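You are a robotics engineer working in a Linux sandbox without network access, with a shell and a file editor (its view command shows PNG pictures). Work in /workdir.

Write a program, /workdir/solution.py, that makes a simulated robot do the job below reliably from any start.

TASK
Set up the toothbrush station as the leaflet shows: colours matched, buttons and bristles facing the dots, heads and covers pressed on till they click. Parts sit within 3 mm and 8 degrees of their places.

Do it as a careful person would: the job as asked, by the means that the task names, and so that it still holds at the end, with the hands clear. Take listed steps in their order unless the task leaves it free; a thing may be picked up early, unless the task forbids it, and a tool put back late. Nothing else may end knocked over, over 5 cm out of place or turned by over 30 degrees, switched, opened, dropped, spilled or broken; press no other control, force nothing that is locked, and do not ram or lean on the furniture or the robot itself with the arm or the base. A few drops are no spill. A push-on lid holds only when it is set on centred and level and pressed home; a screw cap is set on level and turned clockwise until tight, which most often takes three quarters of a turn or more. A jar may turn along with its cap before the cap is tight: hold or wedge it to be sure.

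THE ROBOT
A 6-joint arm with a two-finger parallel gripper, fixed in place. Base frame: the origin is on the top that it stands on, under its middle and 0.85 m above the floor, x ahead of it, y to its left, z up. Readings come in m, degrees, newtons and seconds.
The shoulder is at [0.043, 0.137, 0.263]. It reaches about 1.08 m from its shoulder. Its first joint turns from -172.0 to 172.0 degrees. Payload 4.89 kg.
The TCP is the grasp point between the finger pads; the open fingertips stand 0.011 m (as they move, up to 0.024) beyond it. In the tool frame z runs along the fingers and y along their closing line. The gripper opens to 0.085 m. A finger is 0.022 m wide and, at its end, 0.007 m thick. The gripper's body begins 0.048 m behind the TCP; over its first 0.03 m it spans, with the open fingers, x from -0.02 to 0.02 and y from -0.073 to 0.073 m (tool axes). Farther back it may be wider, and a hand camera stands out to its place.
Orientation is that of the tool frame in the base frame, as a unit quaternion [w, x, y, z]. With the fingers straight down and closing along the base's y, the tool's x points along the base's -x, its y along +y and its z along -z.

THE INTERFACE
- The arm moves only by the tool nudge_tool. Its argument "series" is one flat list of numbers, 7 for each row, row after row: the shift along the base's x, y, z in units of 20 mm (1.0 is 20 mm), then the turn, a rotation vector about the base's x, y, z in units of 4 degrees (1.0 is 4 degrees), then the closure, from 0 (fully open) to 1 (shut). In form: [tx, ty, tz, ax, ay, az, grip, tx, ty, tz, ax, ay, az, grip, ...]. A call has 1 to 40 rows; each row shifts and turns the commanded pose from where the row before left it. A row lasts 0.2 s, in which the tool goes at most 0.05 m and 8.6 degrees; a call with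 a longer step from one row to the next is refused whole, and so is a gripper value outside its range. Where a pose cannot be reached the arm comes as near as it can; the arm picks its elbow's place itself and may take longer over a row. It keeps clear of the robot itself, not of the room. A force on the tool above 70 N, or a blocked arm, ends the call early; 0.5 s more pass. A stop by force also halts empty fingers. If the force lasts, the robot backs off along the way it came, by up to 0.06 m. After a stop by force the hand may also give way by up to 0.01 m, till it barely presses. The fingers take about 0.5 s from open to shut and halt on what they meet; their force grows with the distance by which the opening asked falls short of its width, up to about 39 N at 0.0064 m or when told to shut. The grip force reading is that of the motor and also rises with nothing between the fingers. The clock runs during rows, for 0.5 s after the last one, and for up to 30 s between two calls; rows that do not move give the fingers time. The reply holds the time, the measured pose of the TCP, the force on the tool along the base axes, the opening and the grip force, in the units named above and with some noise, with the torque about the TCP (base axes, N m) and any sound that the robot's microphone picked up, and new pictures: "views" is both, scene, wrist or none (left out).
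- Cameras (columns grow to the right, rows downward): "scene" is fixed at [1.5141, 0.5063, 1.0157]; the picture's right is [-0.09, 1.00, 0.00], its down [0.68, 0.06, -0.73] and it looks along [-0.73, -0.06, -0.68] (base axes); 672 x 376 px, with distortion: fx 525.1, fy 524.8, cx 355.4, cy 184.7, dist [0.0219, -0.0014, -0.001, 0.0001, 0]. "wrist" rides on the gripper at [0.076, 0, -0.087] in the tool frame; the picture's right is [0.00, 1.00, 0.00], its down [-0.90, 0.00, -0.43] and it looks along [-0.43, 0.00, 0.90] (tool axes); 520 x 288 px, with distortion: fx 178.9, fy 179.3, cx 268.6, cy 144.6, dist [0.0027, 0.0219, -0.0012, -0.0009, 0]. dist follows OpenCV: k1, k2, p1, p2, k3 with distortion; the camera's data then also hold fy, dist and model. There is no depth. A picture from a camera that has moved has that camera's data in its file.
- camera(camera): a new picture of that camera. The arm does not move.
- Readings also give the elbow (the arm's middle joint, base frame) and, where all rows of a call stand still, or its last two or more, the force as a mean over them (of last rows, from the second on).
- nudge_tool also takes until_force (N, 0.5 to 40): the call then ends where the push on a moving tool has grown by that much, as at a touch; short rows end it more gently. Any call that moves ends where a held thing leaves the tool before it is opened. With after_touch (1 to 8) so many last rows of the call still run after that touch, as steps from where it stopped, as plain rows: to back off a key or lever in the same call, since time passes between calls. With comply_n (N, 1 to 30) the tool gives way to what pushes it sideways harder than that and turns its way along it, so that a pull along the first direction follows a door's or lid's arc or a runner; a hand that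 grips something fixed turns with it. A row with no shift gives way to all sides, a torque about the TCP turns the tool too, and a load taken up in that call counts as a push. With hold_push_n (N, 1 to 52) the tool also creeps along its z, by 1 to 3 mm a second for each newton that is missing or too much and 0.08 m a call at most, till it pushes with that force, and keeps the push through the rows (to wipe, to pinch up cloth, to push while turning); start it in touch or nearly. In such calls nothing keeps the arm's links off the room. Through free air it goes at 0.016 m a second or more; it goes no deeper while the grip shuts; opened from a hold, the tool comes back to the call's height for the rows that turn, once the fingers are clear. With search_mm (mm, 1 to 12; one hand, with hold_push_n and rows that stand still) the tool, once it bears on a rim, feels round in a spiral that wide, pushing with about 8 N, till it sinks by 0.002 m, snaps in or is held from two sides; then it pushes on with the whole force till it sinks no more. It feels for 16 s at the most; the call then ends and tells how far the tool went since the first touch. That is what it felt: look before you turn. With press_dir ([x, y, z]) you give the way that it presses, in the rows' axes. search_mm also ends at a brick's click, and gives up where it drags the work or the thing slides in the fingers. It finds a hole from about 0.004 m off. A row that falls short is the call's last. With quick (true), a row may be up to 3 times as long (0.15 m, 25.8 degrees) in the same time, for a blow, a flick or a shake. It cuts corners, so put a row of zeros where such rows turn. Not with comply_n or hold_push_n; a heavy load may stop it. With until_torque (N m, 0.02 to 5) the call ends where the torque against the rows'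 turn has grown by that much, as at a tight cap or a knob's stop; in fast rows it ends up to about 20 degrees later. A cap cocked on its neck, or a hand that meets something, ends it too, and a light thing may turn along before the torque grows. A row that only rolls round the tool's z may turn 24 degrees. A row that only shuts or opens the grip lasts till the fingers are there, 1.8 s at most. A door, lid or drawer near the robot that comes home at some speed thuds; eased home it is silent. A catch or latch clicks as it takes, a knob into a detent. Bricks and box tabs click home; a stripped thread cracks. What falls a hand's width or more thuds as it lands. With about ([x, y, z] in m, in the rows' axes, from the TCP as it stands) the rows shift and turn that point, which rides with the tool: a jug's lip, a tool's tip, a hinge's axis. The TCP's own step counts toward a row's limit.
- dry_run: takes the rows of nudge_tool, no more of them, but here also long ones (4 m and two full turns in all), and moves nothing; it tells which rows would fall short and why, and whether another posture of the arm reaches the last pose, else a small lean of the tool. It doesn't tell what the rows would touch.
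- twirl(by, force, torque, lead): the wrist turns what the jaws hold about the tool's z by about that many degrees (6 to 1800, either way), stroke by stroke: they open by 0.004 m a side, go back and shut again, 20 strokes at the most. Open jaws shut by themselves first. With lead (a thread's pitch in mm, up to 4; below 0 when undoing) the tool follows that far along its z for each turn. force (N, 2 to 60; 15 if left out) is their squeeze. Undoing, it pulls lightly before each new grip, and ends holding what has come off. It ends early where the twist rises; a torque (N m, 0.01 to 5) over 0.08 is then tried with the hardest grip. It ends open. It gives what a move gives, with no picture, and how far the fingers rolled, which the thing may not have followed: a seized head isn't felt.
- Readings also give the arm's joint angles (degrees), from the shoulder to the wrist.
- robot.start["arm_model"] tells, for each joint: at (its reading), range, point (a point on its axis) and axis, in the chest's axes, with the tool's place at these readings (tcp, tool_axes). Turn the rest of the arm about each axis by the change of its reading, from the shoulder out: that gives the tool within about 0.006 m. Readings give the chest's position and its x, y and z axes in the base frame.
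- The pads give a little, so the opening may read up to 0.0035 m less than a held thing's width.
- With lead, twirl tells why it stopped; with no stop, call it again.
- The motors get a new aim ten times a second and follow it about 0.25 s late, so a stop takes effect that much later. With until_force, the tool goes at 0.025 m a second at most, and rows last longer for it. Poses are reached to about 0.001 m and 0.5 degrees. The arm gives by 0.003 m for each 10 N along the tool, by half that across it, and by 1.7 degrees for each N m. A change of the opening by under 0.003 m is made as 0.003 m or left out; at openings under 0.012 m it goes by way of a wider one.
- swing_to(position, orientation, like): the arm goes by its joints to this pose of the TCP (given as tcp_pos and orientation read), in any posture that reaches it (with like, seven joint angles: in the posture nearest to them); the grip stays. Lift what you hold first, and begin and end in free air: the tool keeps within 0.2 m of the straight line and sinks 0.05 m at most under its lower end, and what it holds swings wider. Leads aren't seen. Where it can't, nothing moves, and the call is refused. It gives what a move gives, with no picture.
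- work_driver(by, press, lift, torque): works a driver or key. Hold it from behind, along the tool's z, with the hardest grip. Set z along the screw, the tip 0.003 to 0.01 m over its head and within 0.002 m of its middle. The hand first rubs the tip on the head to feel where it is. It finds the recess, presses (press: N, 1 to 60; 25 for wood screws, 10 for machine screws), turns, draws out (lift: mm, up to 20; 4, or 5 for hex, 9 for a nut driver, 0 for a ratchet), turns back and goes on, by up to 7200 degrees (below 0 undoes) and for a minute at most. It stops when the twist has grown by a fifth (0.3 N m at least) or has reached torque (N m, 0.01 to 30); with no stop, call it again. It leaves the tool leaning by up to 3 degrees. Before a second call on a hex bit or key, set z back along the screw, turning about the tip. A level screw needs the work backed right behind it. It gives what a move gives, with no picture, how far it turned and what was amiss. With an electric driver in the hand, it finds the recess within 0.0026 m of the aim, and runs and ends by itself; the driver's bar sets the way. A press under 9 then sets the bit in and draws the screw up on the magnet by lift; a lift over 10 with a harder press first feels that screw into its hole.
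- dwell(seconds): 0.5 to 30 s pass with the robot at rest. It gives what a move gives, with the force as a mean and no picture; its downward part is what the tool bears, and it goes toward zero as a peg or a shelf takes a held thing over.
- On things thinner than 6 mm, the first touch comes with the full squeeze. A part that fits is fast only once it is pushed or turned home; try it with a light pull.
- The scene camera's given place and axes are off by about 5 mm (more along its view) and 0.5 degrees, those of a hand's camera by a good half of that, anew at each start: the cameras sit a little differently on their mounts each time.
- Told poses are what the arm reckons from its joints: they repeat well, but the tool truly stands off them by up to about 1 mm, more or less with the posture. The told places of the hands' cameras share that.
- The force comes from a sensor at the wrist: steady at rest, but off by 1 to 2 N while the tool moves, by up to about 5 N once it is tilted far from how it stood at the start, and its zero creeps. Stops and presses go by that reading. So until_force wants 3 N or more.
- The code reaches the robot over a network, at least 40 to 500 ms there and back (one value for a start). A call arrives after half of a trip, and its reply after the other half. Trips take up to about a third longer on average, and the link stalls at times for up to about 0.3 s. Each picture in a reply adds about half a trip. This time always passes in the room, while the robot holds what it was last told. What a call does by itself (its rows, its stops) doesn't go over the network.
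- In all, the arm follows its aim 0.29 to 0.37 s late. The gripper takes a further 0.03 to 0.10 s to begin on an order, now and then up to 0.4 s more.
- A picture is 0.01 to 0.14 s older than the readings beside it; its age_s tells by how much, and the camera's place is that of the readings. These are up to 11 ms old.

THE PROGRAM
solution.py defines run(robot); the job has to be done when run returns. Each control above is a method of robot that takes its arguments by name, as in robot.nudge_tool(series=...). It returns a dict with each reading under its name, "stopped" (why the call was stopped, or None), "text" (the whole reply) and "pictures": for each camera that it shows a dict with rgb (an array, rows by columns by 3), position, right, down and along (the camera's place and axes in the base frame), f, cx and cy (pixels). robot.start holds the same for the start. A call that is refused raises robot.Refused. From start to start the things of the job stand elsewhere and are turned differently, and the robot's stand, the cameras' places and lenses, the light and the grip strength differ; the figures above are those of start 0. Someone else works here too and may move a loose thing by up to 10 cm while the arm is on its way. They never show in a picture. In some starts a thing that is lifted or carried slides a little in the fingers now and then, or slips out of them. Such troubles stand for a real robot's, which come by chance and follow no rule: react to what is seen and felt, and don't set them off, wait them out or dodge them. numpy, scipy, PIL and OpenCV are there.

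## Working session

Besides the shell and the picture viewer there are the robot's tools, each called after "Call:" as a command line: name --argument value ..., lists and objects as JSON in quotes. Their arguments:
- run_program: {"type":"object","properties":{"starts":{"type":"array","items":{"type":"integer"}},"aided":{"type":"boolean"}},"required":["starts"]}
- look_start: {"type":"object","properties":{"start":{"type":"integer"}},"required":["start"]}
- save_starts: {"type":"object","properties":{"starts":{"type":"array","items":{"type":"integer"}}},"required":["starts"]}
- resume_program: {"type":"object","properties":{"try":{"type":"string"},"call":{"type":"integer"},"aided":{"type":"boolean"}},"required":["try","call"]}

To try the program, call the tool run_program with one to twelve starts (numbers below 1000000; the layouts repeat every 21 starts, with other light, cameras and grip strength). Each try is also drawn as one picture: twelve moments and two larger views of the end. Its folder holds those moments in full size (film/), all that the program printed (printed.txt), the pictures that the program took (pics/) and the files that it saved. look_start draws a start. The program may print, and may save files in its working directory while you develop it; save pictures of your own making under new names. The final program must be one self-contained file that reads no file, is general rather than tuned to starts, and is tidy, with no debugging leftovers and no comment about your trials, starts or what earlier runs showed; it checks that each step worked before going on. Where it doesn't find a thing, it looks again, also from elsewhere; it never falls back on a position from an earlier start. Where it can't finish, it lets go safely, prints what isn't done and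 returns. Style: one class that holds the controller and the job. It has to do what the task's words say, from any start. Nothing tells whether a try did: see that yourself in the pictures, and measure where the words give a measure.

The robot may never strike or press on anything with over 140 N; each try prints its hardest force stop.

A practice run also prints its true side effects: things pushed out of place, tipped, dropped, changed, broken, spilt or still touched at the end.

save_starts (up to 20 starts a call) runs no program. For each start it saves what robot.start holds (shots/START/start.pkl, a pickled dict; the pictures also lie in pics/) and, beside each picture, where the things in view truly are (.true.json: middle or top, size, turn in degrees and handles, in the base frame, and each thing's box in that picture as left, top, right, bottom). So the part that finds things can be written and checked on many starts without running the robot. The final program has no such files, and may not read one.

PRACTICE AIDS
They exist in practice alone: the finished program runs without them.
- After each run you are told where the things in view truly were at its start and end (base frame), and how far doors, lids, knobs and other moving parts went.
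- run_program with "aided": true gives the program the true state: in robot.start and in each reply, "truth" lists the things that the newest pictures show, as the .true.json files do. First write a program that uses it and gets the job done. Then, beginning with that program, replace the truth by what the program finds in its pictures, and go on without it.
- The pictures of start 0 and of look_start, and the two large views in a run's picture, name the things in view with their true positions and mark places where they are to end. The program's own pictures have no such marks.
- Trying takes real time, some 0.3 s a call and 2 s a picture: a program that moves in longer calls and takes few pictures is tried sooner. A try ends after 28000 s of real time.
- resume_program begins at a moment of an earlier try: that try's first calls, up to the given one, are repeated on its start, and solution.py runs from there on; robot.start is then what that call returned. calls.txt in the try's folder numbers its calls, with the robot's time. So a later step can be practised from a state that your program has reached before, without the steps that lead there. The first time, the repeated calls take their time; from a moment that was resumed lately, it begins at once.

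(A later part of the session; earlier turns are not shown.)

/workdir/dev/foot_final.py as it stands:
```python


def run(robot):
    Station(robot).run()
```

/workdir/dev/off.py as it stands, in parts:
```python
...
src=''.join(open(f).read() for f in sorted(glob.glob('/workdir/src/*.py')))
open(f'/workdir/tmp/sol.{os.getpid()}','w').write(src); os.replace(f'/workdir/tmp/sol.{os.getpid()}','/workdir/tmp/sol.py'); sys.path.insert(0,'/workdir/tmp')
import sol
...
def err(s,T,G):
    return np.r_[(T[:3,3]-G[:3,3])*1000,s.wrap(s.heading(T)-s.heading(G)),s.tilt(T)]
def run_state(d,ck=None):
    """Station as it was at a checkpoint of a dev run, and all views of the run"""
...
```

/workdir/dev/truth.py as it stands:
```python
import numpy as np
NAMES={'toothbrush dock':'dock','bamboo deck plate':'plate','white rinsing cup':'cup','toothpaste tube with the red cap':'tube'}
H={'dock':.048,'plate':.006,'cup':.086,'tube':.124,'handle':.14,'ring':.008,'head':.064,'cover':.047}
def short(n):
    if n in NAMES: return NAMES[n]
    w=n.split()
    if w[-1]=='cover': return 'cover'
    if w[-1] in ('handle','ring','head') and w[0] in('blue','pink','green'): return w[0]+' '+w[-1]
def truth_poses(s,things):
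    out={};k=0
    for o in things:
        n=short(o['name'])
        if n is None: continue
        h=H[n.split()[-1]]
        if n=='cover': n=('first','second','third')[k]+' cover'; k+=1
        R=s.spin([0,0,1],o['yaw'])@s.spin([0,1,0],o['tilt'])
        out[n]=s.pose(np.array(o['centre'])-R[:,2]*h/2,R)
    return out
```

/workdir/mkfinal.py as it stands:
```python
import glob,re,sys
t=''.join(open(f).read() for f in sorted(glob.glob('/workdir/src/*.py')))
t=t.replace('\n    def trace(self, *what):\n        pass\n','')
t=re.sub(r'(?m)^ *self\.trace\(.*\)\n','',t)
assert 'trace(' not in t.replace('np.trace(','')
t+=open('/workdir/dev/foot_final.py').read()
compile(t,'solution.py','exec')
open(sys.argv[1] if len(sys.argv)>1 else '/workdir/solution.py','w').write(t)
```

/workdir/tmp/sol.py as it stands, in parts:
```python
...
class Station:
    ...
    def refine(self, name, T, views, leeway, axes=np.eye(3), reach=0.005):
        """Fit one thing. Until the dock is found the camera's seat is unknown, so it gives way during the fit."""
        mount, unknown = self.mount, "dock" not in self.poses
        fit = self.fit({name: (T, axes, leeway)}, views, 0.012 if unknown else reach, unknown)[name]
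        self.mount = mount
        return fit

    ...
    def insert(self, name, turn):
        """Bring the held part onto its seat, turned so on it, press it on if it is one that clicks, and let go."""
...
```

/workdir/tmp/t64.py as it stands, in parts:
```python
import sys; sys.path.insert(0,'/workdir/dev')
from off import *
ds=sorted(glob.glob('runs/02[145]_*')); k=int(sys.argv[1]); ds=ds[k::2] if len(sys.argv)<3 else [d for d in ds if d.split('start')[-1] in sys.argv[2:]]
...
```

```bash
cd /workdir; pgrep -af t64; tail -n 4 tmp/o0.txt tmp/o1.txt; diff -r tmp/src_v2 src; head -30 runs/021_start22/dev.log | cut -c1-150
```

```text
==> tmp/o0.txt <==
/025_start84 5 33s True True []
/025_start89 6 41s True True []
/025_start92 6 39s True True []
/025_start96 6 38s True True []

==> tmp/o1.txt <==
/025_start86 6 40s True True []
/025_start90 6 39s True True []
/025_start94 6 40s True True []
/025_start97 6 38s True True []
diff -r tmp/src_v2/30_vision.py src/30_vision.py
294c294,298
<         return self.fit({name: (T, axes, leeway)}, views, reach)[name]
---
>         """Fit one thing. Until the dock is found the camera's seat is unknown, so it gives way during the fit."""
>         mount, unknown = self.mount, "dock" not in self.poses
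>         fit = self.fit({name: (T, axes, leeway)}, views, 0.012 if unknown else reach, unknown)[name]
>         self.mount = mount
>         return fit
diff -r tmp/src_v2/50_see.py src/50_see.py
14,17c14
<         board = self.bench @ LEAFLET @ self.pose([0, 0.152, -0.006])
<         self.fixtures["leaflet"] = [(board, np.array([0.213, 0.156, 0.008]), False)]
<         clutter = [self.block(*extent) for extent in CLUTTER]
<         self.fixtures["clutter"] = clutter + [self.block(*BENCH, 0.15)]
---
>         self.fence([*CLUTTER, (*BENCH, 0.15)])
19c16,19
<         self.fixtures["clutter"] = clutter
---
>         leaflet = self.settle_on("leaflet", self.bench, views, 2.4)
>         if leaflet.share > self.enough("leaflet"):
>             self.bench = leaflet.pose
>         self.fence(CLUTTER)
22a23,28
>     def fence(self, extents):
>         """Note the leaflet's board and these blocks as things to keep off."""
>         board = self.bench @ LEAFLET @ self.pose([0, 0.152, -0.006])
>         self.fixtures["leaflet"] = [(board, np.array([0.213, 0.156, 0.008]), False)]
>         self.fixtures["clutter"] = [self.block(*extent) for extent in extents]
> 
74a81
>         self.fit_camera(views)
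88,89c95,96
<         """Fit the dock, the plate and the seat of the hand's camera together; gives the lesser share found."""
<         for reach in (0.009, 0.003):
---
>         """Fit the dock, the plate if it is known, and the seat of the hand's camera together; gives the least share found."""
>         for reach in (0.012, 0.003):
91c98
<                              for name in ("dock", "plate")}, views, reach, True)
---
>                              for name in ("dock", "plate") if name in self.poses}, views, reach, True)
[5 14s] camera 2 0.84 [-0.4  1.1  0.7 -0.2  0.2  0. ]
[5 14s] detect blue handle None
[7 20s] detect cup None
[9 33s] detect blue head None
[9 33s] detect blue head None
[11 48s] detect blue head None
[11 48s] detect blue head None
[11 48s] SETBACK the blue head is not to be seen []
[18 71s] camera 2 0.83 [-1.2  2.3  0.7 -0.2  0.2  0.1]
[18 71s] detect blue handle None
[20 79s] detect green handle None
[22 91s] detect green handle None
[22 91s] SETBACK the green handle is not to be seen []
[31 118s] camera 3 0.76 [-2.2  2.  -1.3 -0.2  0.2  0. ]
[31 118s] detect green handle None
[35 134s] detect green handle None
[35 134s] SETBACK the green handle is not to be seen []
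[44 161s] camera 3 0.79 [-3.4  2.5 -1.2 -0.2  0.3  0.1]
[44 161s] detect green handle None
[48 179s] detect green handle None
[48 179s] SETBACK the green handle is not to be seen []
[62 227s] detect dock None
[71 343s] detect dock None
[71 343s] SETBACK the dock is not to be seen []
[84 373s] camera 5 0.93 [-3.8  2.5 -2.  -0.3  0.2  0.4]
[96 428s] camera 6 0.9 [-2.4  2.7 -1.7 -0.2  0.1  0.2]
[96 428s] mount [-2.4  2.7 -1.7 -0.2  0.1  0.2] bench [0.7 0.1 0. ] 2.1273689411594194
[96 428s]   found dock err[ 1.  -0.3 -0.3] y-0 t0/0
[96 428s]   found plate err[ 0.6 -0.2  0.1] y0 t0/0
[96 428s]   found blue handle err[ 2.6 -0.4  0.2] y-1 t0/0
```

```bash
cd /workdir; export OMP_NUM_THREADS=1; mkdir -p tmp/old; sed -e "s#/workdir/src/#/workdir/tmp/src_v2/#" -e "s#/workdir/tmp/sol#/workdir/tmp/old/sol#g" -e "s#insert(0,'/workdir/tmp')#insert(0,'/workdir/tmp/old')#" dev/off.py > tmp/old/off_old.py; sed -e "s#from off import#sys.path.insert(0,'/workdir/tmp/old'); from off_old import#" tmp/t64.py > tmp/t64_old.py; python tmp/t64_old.py 0 22; python tmp/t64.py 0 22; python mkfinal.py; cp solution.py tmp/final_v3.py; python -m pyflakes solution.py 2>/dev/null; wc -l solution.py; diff tmp/final_v2.py solution.py | grep -c '^[<>]'
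```

```text
/021_start22 5 35s True True ['plate 16mm', 'cup 11mm', 'tube 10mm', 'first cover 7mm', 'second cover 12mm', 'third cover 14mm']
/021_start22 5 22s True True ['the pink ring is not to be seen']
1733 solution.py
29
```

```bash
cd /workdir; export OMP_NUM_THREADS=1; grep -n "MOVED" runs/021_start22/dev.log | head; head -14 runs/021_start22/calls.txt | cut -c1-150; cat > tmp/t75.py <<'EOF'
import sys; sys.path.insert(0,'/workdir/dev')
from off import *
s,V=run_state('runs/021_start22'); vs=[v for v in V if v.n<=14 and v.tool[2,3]>.2][:6]
for v in vs:
    v.maps={}; P=truth_poses(s,v.truth); out=[]
    for n in('dock','plate'):
        if n in P:
            f=s.refine(n,P[n],[v],(0.02,0.02,0.0001,.05,.05,5),reach=0.012); out.append(f'{n} {f.share:.2f} n{f.count} {err(s,f.pose,P[n])[:4].round()}')
    print(v.n,v.tool[:3,3],out)
EOF
python tmp/t75.py
```

```text
1 2.2 s nudge_tool
2 6.6 s nudge_tool
3 6.8 s camera
4 13.5 s nudge_tool
5 13.8 s camera
6 20.2 s nudge_tool
7 20.5 s camera
8 33.1 s nudge_tool
9 33.4 s camera
10 48.0 s nudge_tool
11 48.2 s camera
12 55.4 s nudge_tool
13 57.9 s nudge_tool
14 59.0 s nudge_tool
3 [ 0.583  -0.0703  0.4502] ['dock 1.00 n270 [ 1. -0. -0. -0.]', 'plate 0.87 n179 [ 2. -0.  0.  0.]']
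5 [ 0.3003 -0.4298  0.3218] ['dock 0.90 n250 [ 3. -0. -0.  0.]', 'plate 0.77 n149 [-0. -0.  0. -0.]']
7 [ 0.2876 -0.4375  0.5455] ['dock 0.92 n250 [ 3. -0. -0.  0.]', 'plate 0.87 n149 [ 0.  1.  0. -0.]']
9 [ 0.2617 -0.6044  0.4331] ['dock 0.93 n250 [ 3. -1. -0.  0.]', 'plate 0.57 n149 [3. 3. 0. 1.]']
11 [ 0.2878 -0.438   0.5454] ['dock 0.93 n250 [ 3. -1. -0.  0.]', 'plate 0.89 n149 [ 0.  1. -0. -1.]']
```

Call:
run_program --starts '[186,189,190,192,194,196,198,200,203,205,207,209]'

```text
start 186: the program ran to its end; ended at 1506 s after 569 calls; force stops 0; side effects: none; picture: runs/030_start186/film.png
truly, at the start (base frame, m): toothbrush dock middle [0.687, -0.041, 0.024], turned -156.0 degrees; bamboo deck plate middle [0.948, -0.068, 0.021], turned 2.0 degrees; blue toothbrush handle middle [0.422, 0.018, 0.076], turned -1.0 degrees; blue name ring middle [0.49, -0.104, 0.01], turned -1.0 degrees; pink toothbrush handle middle [0.492, 0.016, 0.076], turned -1.0 degrees; pink name ring middle [0.35, -0.101, 0.01], turned -1.0 degrees; green toothbrush handle middle [0.352, 0.019, 0.076], turned -1.0 degrees; green name ring middle [0.42, -0.102, 0.01], turned -1.0 degrees; white rinsing cup middle [1.107, 0.011, 0.049], turned -30.0 degrees; toothpaste tube with the red cap middle [1.099, -0.078, 0.068], turned 2.0 degrees; blue brush head middle [0.351, -0.042, 0.038], turned -1.0 degrees; clear head cover middle [0.871, 0.039, 0.03], turned 2.0 degrees; pink brush head middle [0.421, -0.043, 0.038], turned -1.0 degrees; clear head cover middle [0.921, 0.041, 0.03], turned 2.0 degrees; green brush head middle [0.491, -0.044, 0.038], turned -1.0 degrees; clear head cover middle [0.986, 0.048, 0.019], turned -107.0 degrees
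truly, at the end (base frame, m): toothbrush dock middle [0.687, -0.041, 0.024], turned -156.0 degrees; bamboo deck plate middle [0.688, -0.041, 0.037], turned -156.0 degrees; blue toothbrush handle middle [0.731, 0.015, 0.084], turned -153.0 degrees; blue name ring middle [0.731, 0.014, 0.13], turned 15.0 degrees; pink toothbrush handle middle [0.674, -0.01, 0.084], turned -158.0 degrees; pink name ring middle [0.674, -0.011, 0.13], turned 10.0 degrees; green toothbrush handle middle [0.617, -0.035, 0.084], turned -156.0 degrees; green name ring middle [0.617, -0.035, 0.13], turned 17.0 degrees; white rinsing cup middle [0.736, -0.051, 0.057], turned -5.0 degrees; toothpaste tube with the red cap middle [0.657, -0.085, 0.076], turned -156.0 degrees; blue brush head middle [0.731, 0.015, 0.166], turned -157.0 degrees; clear head cover middle [0.731, 0.015, 0.182], turned 1.0 degrees; pink brush head middle [0.674, -0.01, 0.166], turned -159.0 degrees; clear head cover middle [0.674, -0.01, 0.182], turned 4.0 degrees; green brush head middle [0.617, -0.035, 0.166], turned -157.0 degrees; clear head cover middle [0.618, -0.036, 0.182], turned -112.0 degrees
The toothbrush station is set up.

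start 189: the program ran to its end; ended at 1356 s after 591 calls; force stops 0; side effects: none; picture: runs/030_start189/film.png
truly, at the start (base frame, m): toothbrush dock middle [0.494, 0.452, 0.024], turned 54.0 degrees; bamboo deck plate middle [0.721, 0.605, 0.021], turned 45.0 degrees; blue toothbrush handle middle [0.254, 0.282, 0.076], turned 49.0 degrees; blue name ring middle [0.391, 0.256, 0.01], turned 49.0 degrees; pink toothbrush handle middle [0.3, 0.335, 0.076], turned 49.0 degrees; pink name ring middle [0.299, 0.15, 0.01], turned 49.0 degrees; green toothbrush handle middle [0.208, 0.229, 0.076], turned 49.0 degrees; green name ring middle [0.345, 0.203, 0.01], turned 49.0 degrees; white rinsing cup middle [0.766, 0.768, 0.049], turned 45.0 degrees; toothpaste tube with the red cap middle [0.839, 0.7, 0.068], turned 45.0 degrees; blue brush head middle [0.254, 0.19, 0.038], turned 49.0 degrees; clear head cover middle [0.592, 0.632, 0.03], turned 45.0 degrees; pink brush head middle [0.3, 0.242, 0.038], turned 49.0 degrees; clear head cover middle [0.627, 0.667, 0.03], turned 45.0 degrees; green brush head middle [0.346, 0.295, 0.038], turned 49.0 degrees; clear head cover middle [0.663, 0.702, 0.03], turned 45.0 degrees
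truly, at the end (base frame, m): toothbrush dock middle [0.494, 0.452, 0.024], turned 54.0 degrees; bamboo deck plate middle [0.494, 0.452, 0.037], turned 54.0 degrees; blue toothbrush handle middle [0.486, 0.381, 0.084], turned 55.0 degrees; blue name ring middle [0.486, 0.381, 0.13], turned 62.0 degrees; pink toothbrush handle middle [0.522, 0.431, 0.084], turned 54.0 degrees; pink name ring middle [0.522, 0.431, 0.13], turned 55.0 degrees; green toothbrush handle middle [0.559, 0.482, 0.084], turned 55.0 degrees; green name ring middle [0.559, 0.482, 0.13], turned 74.0 degrees; white rinsing cup middle [0.449, 0.436, 0.057], turned 78.0 degrees; toothpaste tube with the red cap middle [0.499, 0.504, 0.076], turned 57.0 degrees; blue brush head middle [0.487, 0.381, 0.166], turned 56.0 degrees; clear head cover middle [0.522, 0.431, 0.182], turned 47.0 degrees; pink brush head middle [0.523, 0.431, 0.166], turned 55.0 degrees; clear head cover middle [0.559, 0.482, 0.182], turned 113.0 degrees; green brush head middle [0.56, 0.482, 0.166], turned 54.0 degrees; clear head cover middle [0.486, 0.381, 0.182], turned 38.0 degrees
Setback: the hand met something on its way to the third cover
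The toothbrush station is set up.

start 190: the program ran to its end; ended at 1221 s after 520 calls; force stops 0; side effects: none; picture: runs/030_start190/film.png
truly, at the start (base frame, m): toothbrush dock middle [0.68, -0.054, 0.024], turned 97.0 degrees; bamboo deck plate middle [0.926, -0.075, 0.021], turned 2.0 degrees; blue toothbrush handle middle [0.421, 0.03, 0.076], turned 0.0 degrees; blue name ring middle [0.492, -0.09, 0.01], turned 0.0 degrees; pink toothbrush handle middle [0.491, 0.03, 0.076], turned 0.0 degrees; pink name ring middle [0.352, -0.091, 0.01], turned 0.0 degrees; green toothbrush handle middle [0.351, 0.029, 0.076], turned 0.0 degrees; green name ring middle [0.422, -0.09, 0.01], turned 0.0 degrees; white rinsing cup middle [1.004, 0.038, 0.049], turned -174.0 degrees; toothpaste tube with the red cap middle [1.087, -0.029, 0.068], turned -127.0 degrees; blue brush head middle [0.352, -0.031, 0.038], turned 0.0 degrees; clear head cover middle [0.848, 0.032, 0.03], turned 2.0 degrees; pink brush head middle [0.422, -0.031, 0.038], turned 0.0 degrees; clear head cover middle [0.898, 0.034, 0.03], turned 2.0 degrees; green brush head middle [0.492, -0.03, 0.038], turned 0.0 degrees; clear head cover middle [0.948, 0.036, 0.03], turned 2.0 degrees
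truly, at the end (base frame, m): toothbrush dock middle [0.68, -0.054, 0.024], turned 97.0 degrees; bamboo deck plate middle [0.681, -0.053, 0.037], turned 97.0 degrees; blue toothbrush handle middle [0.722, -0.111, 0.084], turned 95.0 degrees; blue name ring middle [0.722, -0.111, 0.13], turned 20.0 degrees; pink toothbrush handle middle [0.714, -0.05, 0.084], turned 97.0 degrees; pink name ring middle [0.714, -0.05, 0.13], turned 21.0 degrees; green toothbrush handle middle [0.707, 0.012, 0.084], turned 97.0 degrees; green name ring middle [0.707, 0.012, 0.13], turned 21.0 degrees; white rinsing cup middle [0.658, -0.097, 0.057], turned -180.0 degrees; toothpaste tube with the red cap middle [0.648, -0.012, 0.076], turned 99.0 degrees; blue brush head middle [0.722, -0.111, 0.166], turned 94.0 degrees; clear head cover middle [0.707, 0.012, 0.182], turned 8.0 degrees; pink brush head middle [0.714, -0.05, 0.166], turned 98.0 degrees; clear head cover middle [0.714, -0.05, 0.182], turned -1.0 degrees; green brush head middle [0.707, 0.012, 0.166], turned 97.0 degrees; clear head cover middle [0.722, -0.111, 0.182], turned -9.0 degrees
The toothbrush station is set up.

start 192: the program ran to its end; ended at 777 s after 259 calls; force stops 0; side effects: none; picture: runs/030_start192/film.png
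truly, at the start (base frame, m): toothbrush dock middle [0.464, 0.427, 0.024], turned 34.0 degrees; bamboo deck plate middle [0.682, 0.579, 0.021], turned 48.0 degrees; blue toothbrush handle middle [0.26, 0.279, 0.076], turned 45.0 degrees; blue name ring middle [0.394, 0.243, 0.01], turned 45.0 degrees; pink toothbrush handle middle [0.31, 0.328, 0.076], turned 45.0 degrees; pink name ring middle [0.295, 0.144, 0.01], turned 45.0 degrees; green toothbrush handle middle [0.21, 0.23, 0.076], turned 45.0 degrees; green name ring middle [0.345, 0.194, 0.01], turned 45.0 degrees; white rinsing cup middle [0.718, 0.744, 0.049], turned 48.0 degrees; toothpaste tube with the red cap middle [0.585, 0.628, 0.068], turned 83.0 degrees; blue brush head middle [0.253, 0.187, 0.038], turned 45.0 degrees; clear head cover middle [0.547, 0.587, 0.019], turned -56.0 degrees; pink brush head middle [0.302, 0.236, 0.038], turned 45.0 degrees; clear head cover middle [0.62, 0.675, 0.019], turned 96.0 degrees; green brush head middle [0.352, 0.286, 0.038], turned 45.0 degrees; clear head cover middle [0.621, 0.757, 0.013], turned 40.0 degrees
truly, at the end (base frame, m): toothbrush dock middle [0.464, 0.427, 0.024], turned 34.0 degrees; bamboo deck plate middle [0.596, 0.687, 0.022], turned 67.0 degrees; blue toothbrush handle middle [0.26, 0.279, 0.076], turned 45.0 degrees; blue name ring middle [0.394, 0.243, 0.01], turned 45.0 degrees; pink toothbrush handle middle [0.31, 0.328, 0.076], turned 45.0 degrees; pink name ring middle [0.295, 0.144, 0.01], turned 45.0 degrees; green toothbrush handle middle [0.21, 0.23, 0.076], turned 45.0 degrees; green name ring middle [0.345, 0.194, 0.01], turned 45.0 degrees; white rinsing cup middle [0.719, 0.744, 0.049], turned 47.0 degrees;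 toothpaste tube with the red cap middle [0.644, 0.602, 0.068], turned 76.0 degrees; blue brush head middle [0.253, 0.187, 0.038], turned 45.0 degrees; clear head cover middle [0.539, 0.582, 0.018], turned 49.0 degrees; pink brush head middle [0.302, 0.236, 0.038], turned 45.0 degrees; clear head cover middle [0.683, 0.636, 0.019], turned 155.0 degrees; green brush head middle [0.352, 0.286, 0.038], turned 45.0 degrees; clear head cover middle [0.605, 0.777, 0.013], turned 152.0 degrees
Setback: the arm was stopped on its way: stopped in row 9: the held thing left the tool; the commanded pose is now the measured one
Setback: the arm was stopped on its way: stopped in row 10: the held thing left the tool; the commanded pose is now the measured one
Setback: the third cover and the dock can't be found
Setback: the third cover can't be found
Setback: the third cover can't be found
Setback: the third cover can't be found
Setback: the third cover can't be found
Setback: the third cover can't be found
Stopped: too many tries at the plate
Not done: plate, cup, tube, blue handle, pink handle, green handle, blue ring, pink ring, green ring, blue head, pink head, green head, first cover, second cover, third cover, last check

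start 194: the program ran to its end; ended at 1461 s after 638 calls; force stops 0; side effects: none; picture: runs/030_start194/film.png
truly, at the start (base frame, m): toothbrush dock middle [0.457, -0.538, 0.024], turned -55.0 degrees; bamboo deck plate middle [0.623, -0.703, 0.021], turned -45.0 degrees; blue toothbrush handle middle [0.317, -0.285, 0.076], turned -42.0 degrees; blue name ring middle [0.29, -0.421, 0.01], turned -42.0 degrees; pink toothbrush handle middle [0.37, -0.331, 0.076], turned -42.0 degrees; pink name ring middle [0.185, -0.328, 0.01], turned -42.0 degrees; green toothbrush handle middle [0.265, -0.238, 0.076], turned -42.0 degrees; green name ring middle [0.238, -0.375, 0.01], turned -42.0 degrees; white rinsing cup middle [0.786, -0.748, 0.049], turned -45.0 degrees; toothpaste tube with the red cap middle [0.718, -0.821, 0.068], turned -45.0 degrees; blue brush head middle [0.225, -0.283, 0.038], turned -42.0 degrees; clear head cover middle [0.649, -0.574, 0.03], turned -45.0 degrees; pink brush head middle [0.277, -0.33, 0.038], turned -42.0 degrees; clear head cover middle [0.744, -0.694, 0.019], turned -122.0 degrees; green brush head middle [0.33, -0.376, 0.038], turned -42.0 degrees; clear head cover middle [0.708, -0.624, 0.019], turned 126.0 degrees
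truly, at the end (base frame, m): toothbrush dock middle [0.457, -0.538, 0.024], turned -55.0 degrees; bamboo deck plate middle [0.457, -0.537, 0.037], turned -55.0 degrees; blue toothbrush handle middle [0.392, -0.507, 0.084], turned -57.0 degrees; blue name ring middle [0.392, -0.507, 0.13], turned -26.0 degrees; pink toothbrush handle middle [0.428, -0.558, 0.084], turned -56.0 degrees; pink name ring middle [0.428, -0.558, 0.13], turned -26.0 degrees; green toothbrush handle middle [0.464, -0.609, 0.084], turned -55.0 degrees; green name ring middle [0.464, -0.609, 0.13], turned -29.0 degrees; white rinsing cup middle [0.457, -0.489, 0.057], turned -1.0 degrees; toothpaste tube with the red cap middle [0.504, -0.559, 0.076], turned -53.0 degrees; blue brush head middle [0.392, -0.507, 0.166], turned -55.0 degrees; clear head cover middle [0.392, -0.507, 0.182], turned -49.0 degrees; pink brush head middle [0.428, -0.558, 0.166], turned -57.0 degrees; clear head cover middle [0.464, -0.609, 0.182], turned -155.0 degrees; green brush head middle [0.464, -0.61, 0.166], turned -55.0 degrees; clear head cover middle [0.428, -0.558, 0.182], turned -144.0 degrees
The toothbrush station is set up.

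start 196: the program ran to its end; ended at 1387 s after 588 calls; force stops 0; side effects: none; picture: runs/030_start196/film.png
truly, at the start (base frame, m): toothbrush dock middle [0.444, -0.438, 0.024], turned 133.0 degrees; bamboo deck plate middle [0.634, -0.647, 0.021], turned -45.0 degrees; blue toothbrush handle middle [0.319, -0.218, 0.076], turned -42.0 degrees; blue name ring middle [0.289, -0.354, 0.01], turned -42.0 degrees; pink toothbrush handle middle [0.37, -0.265, 0.076], turned -42.0 degrees; pink name ring middle [0.186, -0.26, 0.01], turned -42.0 degrees; green toothbrush handle middle [0.267, -0.171, 0.076], turned -42.0 degrees; green name ring middle [0.238, -0.307, 0.01], turned -42.0 degrees; white rinsing cup middle [0.797, -0.691, 0.049], turned -45.0 degrees; toothpaste tube with the red cap middle [0.728, -0.764, 0.068], turned -45.0 degrees; blue brush head middle [0.226, -0.216, 0.038], turned -42.0 degrees; clear head cover middle [0.659, -0.518, 0.03], turned -45.0 degrees; pink brush head middle [0.278, -0.263, 0.038], turned -42.0 degrees; clear head cover middle [0.751, -0.634, 0.019], turned -127.0 degrees; green brush head middle [0.33, -0.31, 0.038], turned -42.0 degrees; clear head cover middle [0.73, -0.588, 0.03], turned -45.0 degrees
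truly, at the end (base frame, m): toothbrush dock middle [0.444, -0.438, 0.024], turned 133.0 degrees; bamboo deck plate middle [0.444, -0.438, 0.037], turned 133.0 degrees; blue toothbrush handle middle [0.512, -0.46, 0.084], turned 134.0 degrees; blue name ring middle [0.512, -0.46, 0.13], turned -20.0 degrees; pink toothbrush handle middle [0.47, -0.414, 0.084], turned 130.0 degrees; pink name ring middle [0.47, -0.414, 0.13], turned -37.0 degrees; green toothbrush handle middle [0.427, -0.369, 0.084], turned 135.0 degrees; green name ring middle [0.427, -0.369, 0.13], turned 17.0 degrees; white rinsing cup middle [0.452, -0.486, 0.057], turned -21.0 degrees; toothpaste tube with the red cap middle [0.394, -0.424, 0.076], turned 135.0 degrees; blue brush head middle [0.512, -0.46, 0.166], turned 135.0 degrees; clear head cover middle [0.427, -0.369, 0.182], turned -60.0 degrees; pink brush head middle [0.47, -0.414, 0.166], turned 133.0 degrees; clear head cover middle [0.47, -0.414, 0.182], turned -133.0 degrees; green brush head middle [0.427, -0.369, 0.166], turned 135.0 degrees; clear head cover middle [0.512, -0.46, 0.182], turned -55.0 degrees
The toothbrush station is set up.

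start 198: the program ran to its end; ended at 1203 s after 525 calls; force stops 0; side effects: none; picture: runs/030_start198/film.png
truly, at the start (base frame, m): toothbrush dock middle [0.679, -0.046, 0.024], turned -11.0 degrees; bamboo deck plate middle [0.957, -0.07, 0.021], turned 0.0 degrees; blue toothbrush handle middle [0.421, 0.028, 0.076], turned -2.0 degrees; blue name ring middle [0.488, -0.094, 0.01], turned -2.0 degrees; pink toothbrush handle middle [0.491, 0.026, 0.076], turned -2.0 degrees; pink name ring middle [0.348, -0.09, 0.01], turned -2.0 degrees; green toothbrush handle middle [0.351, 0.03, 0.076], turned -2.0 degrees; green name ring middle [0.418, -0.092, 0.01], turned -2.0 degrees; white rinsing cup middle [1.108, 0.039, 0.049], turned -84.0 degrees; toothpaste tube with the red cap middle [1.107, -0.028, 0.068], turned -169.0 degrees; blue brush head middle [0.349, -0.03, 0.038], turned -2.0 degrees; clear head cover middle [0.884, 0.04, 0.03], turned 0.0 degrees; pink brush head middle [0.419, -0.032, 0.038], turned -2.0 degrees; clear head cover middle [0.934, 0.04, 0.03], turned 0.0 degrees; green brush head middle [0.489, -0.034, 0.038], turned -2.0 degrees; clear head cover middle [0.984, 0.04, 0.03], turned 0.0 degrees
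truly, at the end (base frame, m): toothbrush dock middle [0.679, -0.046, 0.024], turned -11.0 degrees; bamboo deck plate middle [0.68, -0.046, 0.037], turned -11.0 degrees; blue toothbrush handle middle [0.611, -0.068, 0.084], turned -11.0 degrees; blue name ring middle [0.612, -0.068, 0.13], turned 14.0 degrees; pink toothbrush handle middle [0.673, -0.081, 0.084], turned -10.0 degrees; pink name ring middle [0.672, -0.081, 0.13], turned 17.0 degrees; green toothbrush handle middle [0.733, -0.092, 0.084], turned -10.0 degrees; green name ring middle [0.734, -0.092, 0.13], turned 13.0 degrees; white rinsing cup middle [0.645, -0.011, 0.057], turned -38.0 degrees; toothpaste tube with the red cap middle [0.728, -0.028, 0.076], turned -8.0 degrees; blue brush head middle [0.611, -0.069, 0.166], turned -12.0 degrees; clear head cover middle [0.733, -0.092, 0.182], turned 2.0 degrees; pink brush head middle [0.673, -0.081, 0.166], turned -12.0 degrees; clear head cover middle [0.673, -0.081, 0.182], turned -9.0 degrees; green brush head middle [0.733, -0.092, 0.166], turned -12.0 degrees; clear head cover middle [0.611, -0.068, 0.182], turned -12.0 degrees
The toothbrush station is set up.

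start 200: the program ran to its end; ended at 1393 s after 629 calls; force stops 0; side effects: none; picture: runs/030_start200/film.png
truly, at the start (base frame, m): toothbrush dock middle [0.681, -0.022, 0.024], turned 20.0 degrees; bamboo deck plate middle [0.958, -0.07, 0.021], turned 4.0 degrees; blue toothbrush handle middle [0.407, 0.016, 0.076], turned -3.0 degrees; blue name ring middle [0.47, -0.108, 0.01], turned -3.0 degrees; pink toothbrush handle middle [0.477, 0.012, 0.076], turned -3.0 degrees; pink name ring middle [0.33, -0.1, 0.01], turned -3.0 degrees; green toothbrush handle middle [0.337, 0.02, 0.076], turned -3.0 degrees; green name ring middle [0.4, -0.104, 0.01], turned -3.0 degrees; white rinsing cup middle [1.113, 0.049, 0.049], turned -5.0 degrees; toothpaste tube with the red cap middle [1.108, -0.077, 0.068], turned 4.0 degrees; blue brush head middle [0.334, -0.04, 0.038], turned -3.0 degrees; clear head cover middle [1.02, 0.028, 0.019], turned -169.0 degrees; pink brush head middle [0.404, -0.044, 0.038], turned -3.0 degrees; clear head cover middle [0.888, 0.035, 0.018], turned 15.0 degrees; green brush head middle [0.473, -0.048, 0.038], turned -3.0 degrees; clear head cover middle [0.944, 0.041, 0.018], turned -88.0 degrees
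truly, at the end (base frame, m): toothbrush dock middle [0.681, -0.022, 0.024], turned 20.0 degrees; bamboo deck plate middle [0.681, -0.023, 0.037], turned 20.0 degrees; blue toothbrush handle middle [0.634, -0.076, 0.084], turned 21.0 degrees; blue name ring middle [0.634, -0.075, 0.13], turned 16.0 degrees; pink toothbrush handle middle [0.693, -0.055, 0.084], turned 21.0 degrees; pink name ring middle [0.693, -0.055, 0.13], turned -1.0 degrees; green toothbrush handle middle [0.751, -0.033, 0.084], turned 21.0 degrees; green name ring middle [0.751, -0.033, 0.13], turned 14.0 degrees; white rinsing cup middle [0.634, -0.01, 0.057], turned 19.0 degrees; toothpaste tube with the red cap middle [0.714, 0.02, 0.076], turned 19.0 degrees; blue brush head middle [0.635, -0.076, 0.166], turned 21.0 degrees; clear head cover middle [0.635, -0.076, 0.182], turned -119.0 degrees; pink brush head middle [0.693, -0.056, 0.166], turned 21.0 degrees; clear head cover middle [0.693, -0.055, 0.182], turned 84.0 degrees; green brush head middle [0.751, -0.033, 0.166], turned 21.0 degrees; clear head cover middle [0.751, -0.033, 0.182], turned -44.0 degrees
The toothbrush station is set up.

start 203: the program ran to its end; ended at 1281 s after 549 calls; force stops 0; side effects: none; picture: runs/030_start203/film.png
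truly, at the start (base frame, m): toothbrush dock middle [0.733, -0.057, 0.024], turned -103.0 degrees; bamboo deck plate middle [0.938, -0.057, 0.021], turned 0.0 degrees; blue toothbrush handle middle [0.408, 0.022, 0.076], turned 6.0 degrees; blue name ring middle [0.491, -0.09, 0.01], turned 6.0 degrees; pink toothbrush handle middle [0.477, 0.029, 0.076], turned 6.0 degrees; pink name ring middle [0.352, -0.106, 0.01], turned 6.0 degrees; green toothbrush handle middle [0.338, 0.014, 0.076], turned 6.0 degrees; green name ring middle [0.421, -0.098, 0.01], turned 6.0 degrees; white rinsing cup middle [1.085, 0.027, 0.049], turned 0.0 degrees; toothpaste tube with the red cap middle [1.088, -0.073, 0.068], turned 0.0 degrees; blue brush head middle [0.345, -0.046, 0.038], turned 6.0 degrees; clear head cover middle [0.995, 0.215, 0.013], turned -43.0 degrees; pink brush head middle [0.415, -0.038, 0.038], turned 6.0 degrees; clear head cover middle [0.915, 0.053, 0.03], turned 0.0 degrees; green brush head middle [0.484, -0.031, 0.038], turned 6.0 degrees; clear head cover middle [0.965, 0.053, 0.03], turned 0.0 degrees
truly, at the end (base frame, m): toothbrush dock middle [0.733, -0.057, 0.024], turned -103.0 degrees; bamboo deck plate middle [0.734, -0.057, 0.037], turned -103.0 degrees; blue toothbrush handle middle [0.715, 0.012, 0.084], turned -102.0 degrees; blue name ring middle [0.715, 0.012, 0.13], turned 15.0 degrees; pink toothbrush handle middle [0.7, -0.048, 0.084], turned -103.0 degrees; pink name ring middle [0.701, -0.048, 0.13], turned 0.0 degrees; green toothbrush handle middle [0.685, -0.109, 0.084], turned -104.0 degrees; green name ring middle [0.685, -0.109, 0.13], turned 6.0 degrees; white rinsing cup middle [0.77, -0.023, 0.057], turned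 20.0 degrees; toothpaste tube with the red cap middle [0.75, -0.107, 0.076], turned -104.0 degrees; blue brush head middle [0.715, 0.012, 0.166], turned -103.0 degrees; clear head cover middle [0.7, -0.048, 0.182], turned -120.0 degrees; pink brush head middle [0.7, -0.048, 0.166], turned -104.0 degrees; clear head cover middle [0.685, -0.109, 0.182], turned -7.0 degrees; green brush head middle [0.685, -0.109, 0.166], turned -104.0 degrees; clear head cover middle [0.715, 0.012, 0.182], turned 1.0 degrees
The toothbrush station is set up.

start 205: the program ran to its end; ended at 1411 s after 531 calls; force stops 0; side effects: none; picture: runs/030_start205/film.png
truly, at the start (base frame, m): toothbrush dock middle [0.639, -0.053, 0.024], turned 105.0 degrees; bamboo deck plate middle [0.955, -0.063, 0.021], turned 1.0 degrees; blue toothbrush handle middle [0.418, 0.02, 0.076], turned 2.0 degrees; blue name ring middle [0.492, -0.097, 0.01], turned 2.0 degrees; pink toothbrush handle middle [0.488, 0.023, 0.076], turned 2.0 degrees; pink name ring middle [0.352, -0.102, 0.01], turned 2.0 degrees; green toothbrush handle middle [0.348, 0.018, 0.076], turned 2.0 degrees; green name ring middle [0.422, -0.099, 0.01], turned 2.0 degrees; white rinsing cup middle [1.116, 0.022, 0.049], turned -58.0 degrees; toothpaste tube with the red cap middle [1.106, -0.076, 0.068], turned 1.0 degrees; blue brush head middle [0.35, -0.042, 0.038], turned 2.0 degrees; clear head cover middle [0.88, 0.045, 0.03], turned 1.0 degrees; pink brush head middle [0.42, -0.04, 0.038], turned 2.0 degrees; clear head cover middle [0.93, 0.046, 0.03], turned 1.0 degrees; green brush head middle [0.49, -0.037, 0.038], turned 2.0 degrees; clear head cover middle [0.98, 0.047,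 0.03], turned 1.0 degrees
truly, at the end (base frame, m): toothbrush dock middle [0.639, -0.053, 0.024], turned 105.0 degrees; bamboo deck plate middle [0.64, -0.053, 0.037], turned 105.0 degrees; blue toothbrush handle middle [0.689, -0.105, 0.084], turned 104.0 degrees; blue name ring middle [0.689, -0.105, 0.13], turned 17.0 degrees; pink toothbrush handle middle [0.673, -0.045, 0.084], turned 103.0 degrees; pink name ring middle [0.673, -0.045, 0.13], turned 16.0 degrees; green toothbrush handle middle [0.655, 0.015, 0.084], turned 106.0 degrees; green name ring middle [0.655, 0.015, 0.13], turned 32.0 degrees; white rinsing cup middle [0.623, -0.1, 0.057], turned -49.0 degrees; toothpaste tube with the red cap middle [0.601, -0.018, 0.076], turned 107.0 degrees; blue brush head middle [0.689, -0.104, 0.166], turned 105.0 degrees; clear head cover middle [0.673, -0.045, 0.182], turned -10.0 degrees; pink brush head middle [0.673, -0.045, 0.166], turned 106.0 degrees; clear head cover middle [0.689, -0.105, 0.182], turned -11.0 degrees; green brush head middle [0.656, 0.015, 0.166], turned 106.0 degrees; clear head cover middle [0.655, 0.015, 0.182], turned -2.0 degrees
The toothbrush station is set up.

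start 207: the program ran to its end; ended at 1370 s after 574 calls; force stops 0; side effects: none; picture: runs/030_start207/film.png
truly, at the start (base frame, m): toothbrush dock middle [0.687, -0.041, 0.024], turned -156.0 degrees; bamboo deck plate middle [0.948, -0.068, 0.021], turned 2.0 degrees; blue toothbrush handle middle [0.422, 0.018, 0.076], turned -1.0 degrees; blue name ring middle [0.49, -0.104, 0.01], turned -1.0 degrees; pink toothbrush handle middle [0.492, 0.016, 0.076], turned -1.0 degrees; pink name ring middle [0.35, -0.101, 0.01], turned -1.0 degrees; green toothbrush handle middle [0.352, 0.019, 0.076], turned -1.0 degrees; green name ring middle [0.42, -0.102, 0.01], turned -1.0 degrees; white rinsing cup middle [1.107, 0.011, 0.049], turned -30.0 degrees; toothpaste tube with the red cap middle [1.099, -0.078, 0.068], turned 2.0 degrees; blue brush head middle [0.351, -0.042, 0.038], turned -1.0 degrees; clear head cover middle [0.871, 0.039, 0.03], turned 2.0 degrees; pink brush head middle [0.421, -0.043, 0.038], turned -1.0 degrees; clear head cover middle [0.921, 0.041, 0.03], turned 2.0 degrees; green brush head middle [0.491, -0.044, 0.038], turned -1.0 degrees; clear head cover middle [0.986, 0.048, 0.019], turned -107.0 degrees
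truly, at the end (base frame, m): toothbrush dock middle [0.687, -0.041, 0.024], turned -156.0 degrees; bamboo deck plate middle [0.687, -0.041, 0.037], turned -156.0 degrees; blue toothbrush handle middle [0.73, 0.015, 0.084], turned -156.0 degrees; blue name ring middle [0.73, 0.015, 0.13], turned 21.0 degrees; pink toothbrush handle middle [0.673, -0.009, 0.084], turned -158.0 degrees; pink name ring middle [0.673, -0.01, 0.13], turned 19.0 degrees; green toothbrush handle middle [0.616, -0.035, 0.084], turned -155.0 degrees; green name ring middle [0.616, -0.035, 0.13], turned 21.0 degrees; white rinsing cup middle [0.735, -0.05, 0.057], turned -10.0 degrees; toothpaste tube with the red cap middle [0.657, -0.084, 0.076], turned -157.0 degrees; blue brush head middle [0.73, 0.015, 0.166], turned -156.0 degrees; clear head cover middle [0.73, 0.015, 0.182], turned -6.0 degrees; pink brush head middle [0.672, -0.009, 0.166], turned -158.0 degrees; clear head cover middle [0.673, -0.01, 0.182], turned -65.0 degrees; green brush head middle [0.616, -0.035, 0.166], turned -157.0 degrees; clear head cover middle [0.617, -0.035, 0.182], turned -90.0 degrees
The toothbrush station is set up.

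start 209: the program ran to its end; ended at 1243 s after 536 calls; force stops 0; side effects: none; picture: runs/030_start209/film.png
truly, at the start (base frame, m): toothbrush dock middle [0.64, -0.035, 0.024], turned 77.0 degrees; bamboo deck plate middle [0.941, -0.071, 0.021], turned 2.0 degrees; blue toothbrush handle middle [0.407, 0.027, 0.076], turned 2.0 degrees; blue name ring middle [0.481, -0.09, 0.01], turned 2.0 degrees; pink toothbrush handle middle [0.477, 0.029, 0.076], turned 2.0 degrees; pink name ring middle [0.341, -0.095, 0.01], turned 2.0 degrees; green toothbrush handle middle [0.337, 0.025, 0.076], turned 2.0 degrees; green name ring middle [0.411, -0.093, 0.01], turned 2.0 degrees; white rinsing cup middle [1.085, 0.017, 0.049], turned 2.0 degrees; toothpaste tube with the red cap middle [1.091, -0.083, 0.068], turned 2.0 degrees; blue brush head middle [0.339, -0.036, 0.038], turned 2.0 degrees; clear head cover middle [0.865, 0.036, 0.03], turned 2.0 degrees; pink brush head middle [0.409, -0.033, 0.038], turned 2.0 degrees; clear head cover middle [0.915, 0.037, 0.03], turned 2.0 degrees; green brush head middle [0.479, -0.031, 0.038], turned 2.0 degrees; clear head cover middle [0.965, 0.039, 0.03], turned 2.0 degrees
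truly, at the end (base frame, m): toothbrush dock middle [0.641, -0.036, 0.024], turned 76.0 degrees; bamboo deck plate middle [0.641, -0.036, 0.037], turned 76.0 degrees; blue toothbrush handle middle [0.66, -0.104, 0.084], turned 76.0 degrees; blue name ring middle [0.659, -0.105, 0.13], turned 3.0 degrees; pink toothbrush handle middle [0.675, -0.044, 0.084], turned 76.0 degrees; pink name ring middle [0.675, -0.044, 0.13], turned 2.0 degrees; green toothbrush handle middle [0.689, 0.016, 0.084], turned 77.0 degrees; green name ring middle [0.689, 0.016, 0.13], turned 3.0 degrees; white rinsing cup middle [0.605, -0.069, 0.057], turned 17.0 degrees; toothpaste tube with the red cap middle [0.625, 0.014, 0.076], turned 80.0 degrees; blue brush head middle [0.66, -0.104, 0.166], turned 77.0 degrees; clear head cover middle [0.675, -0.044, 0.182], turned -10.0 degrees; pink brush head middle [0.675, -0.044, 0.166], turned 77.0 degrees; clear head cover middle [0.689, 0.016, 0.182], turned -11.0 degrees; green brush head middle [0.69, 0.016, 0.166], turned 77.0 degrees; clear head cover middle [0.66, -0.104, 0.182], turned -11.0 degrees
The toothbrush station is set up.
```

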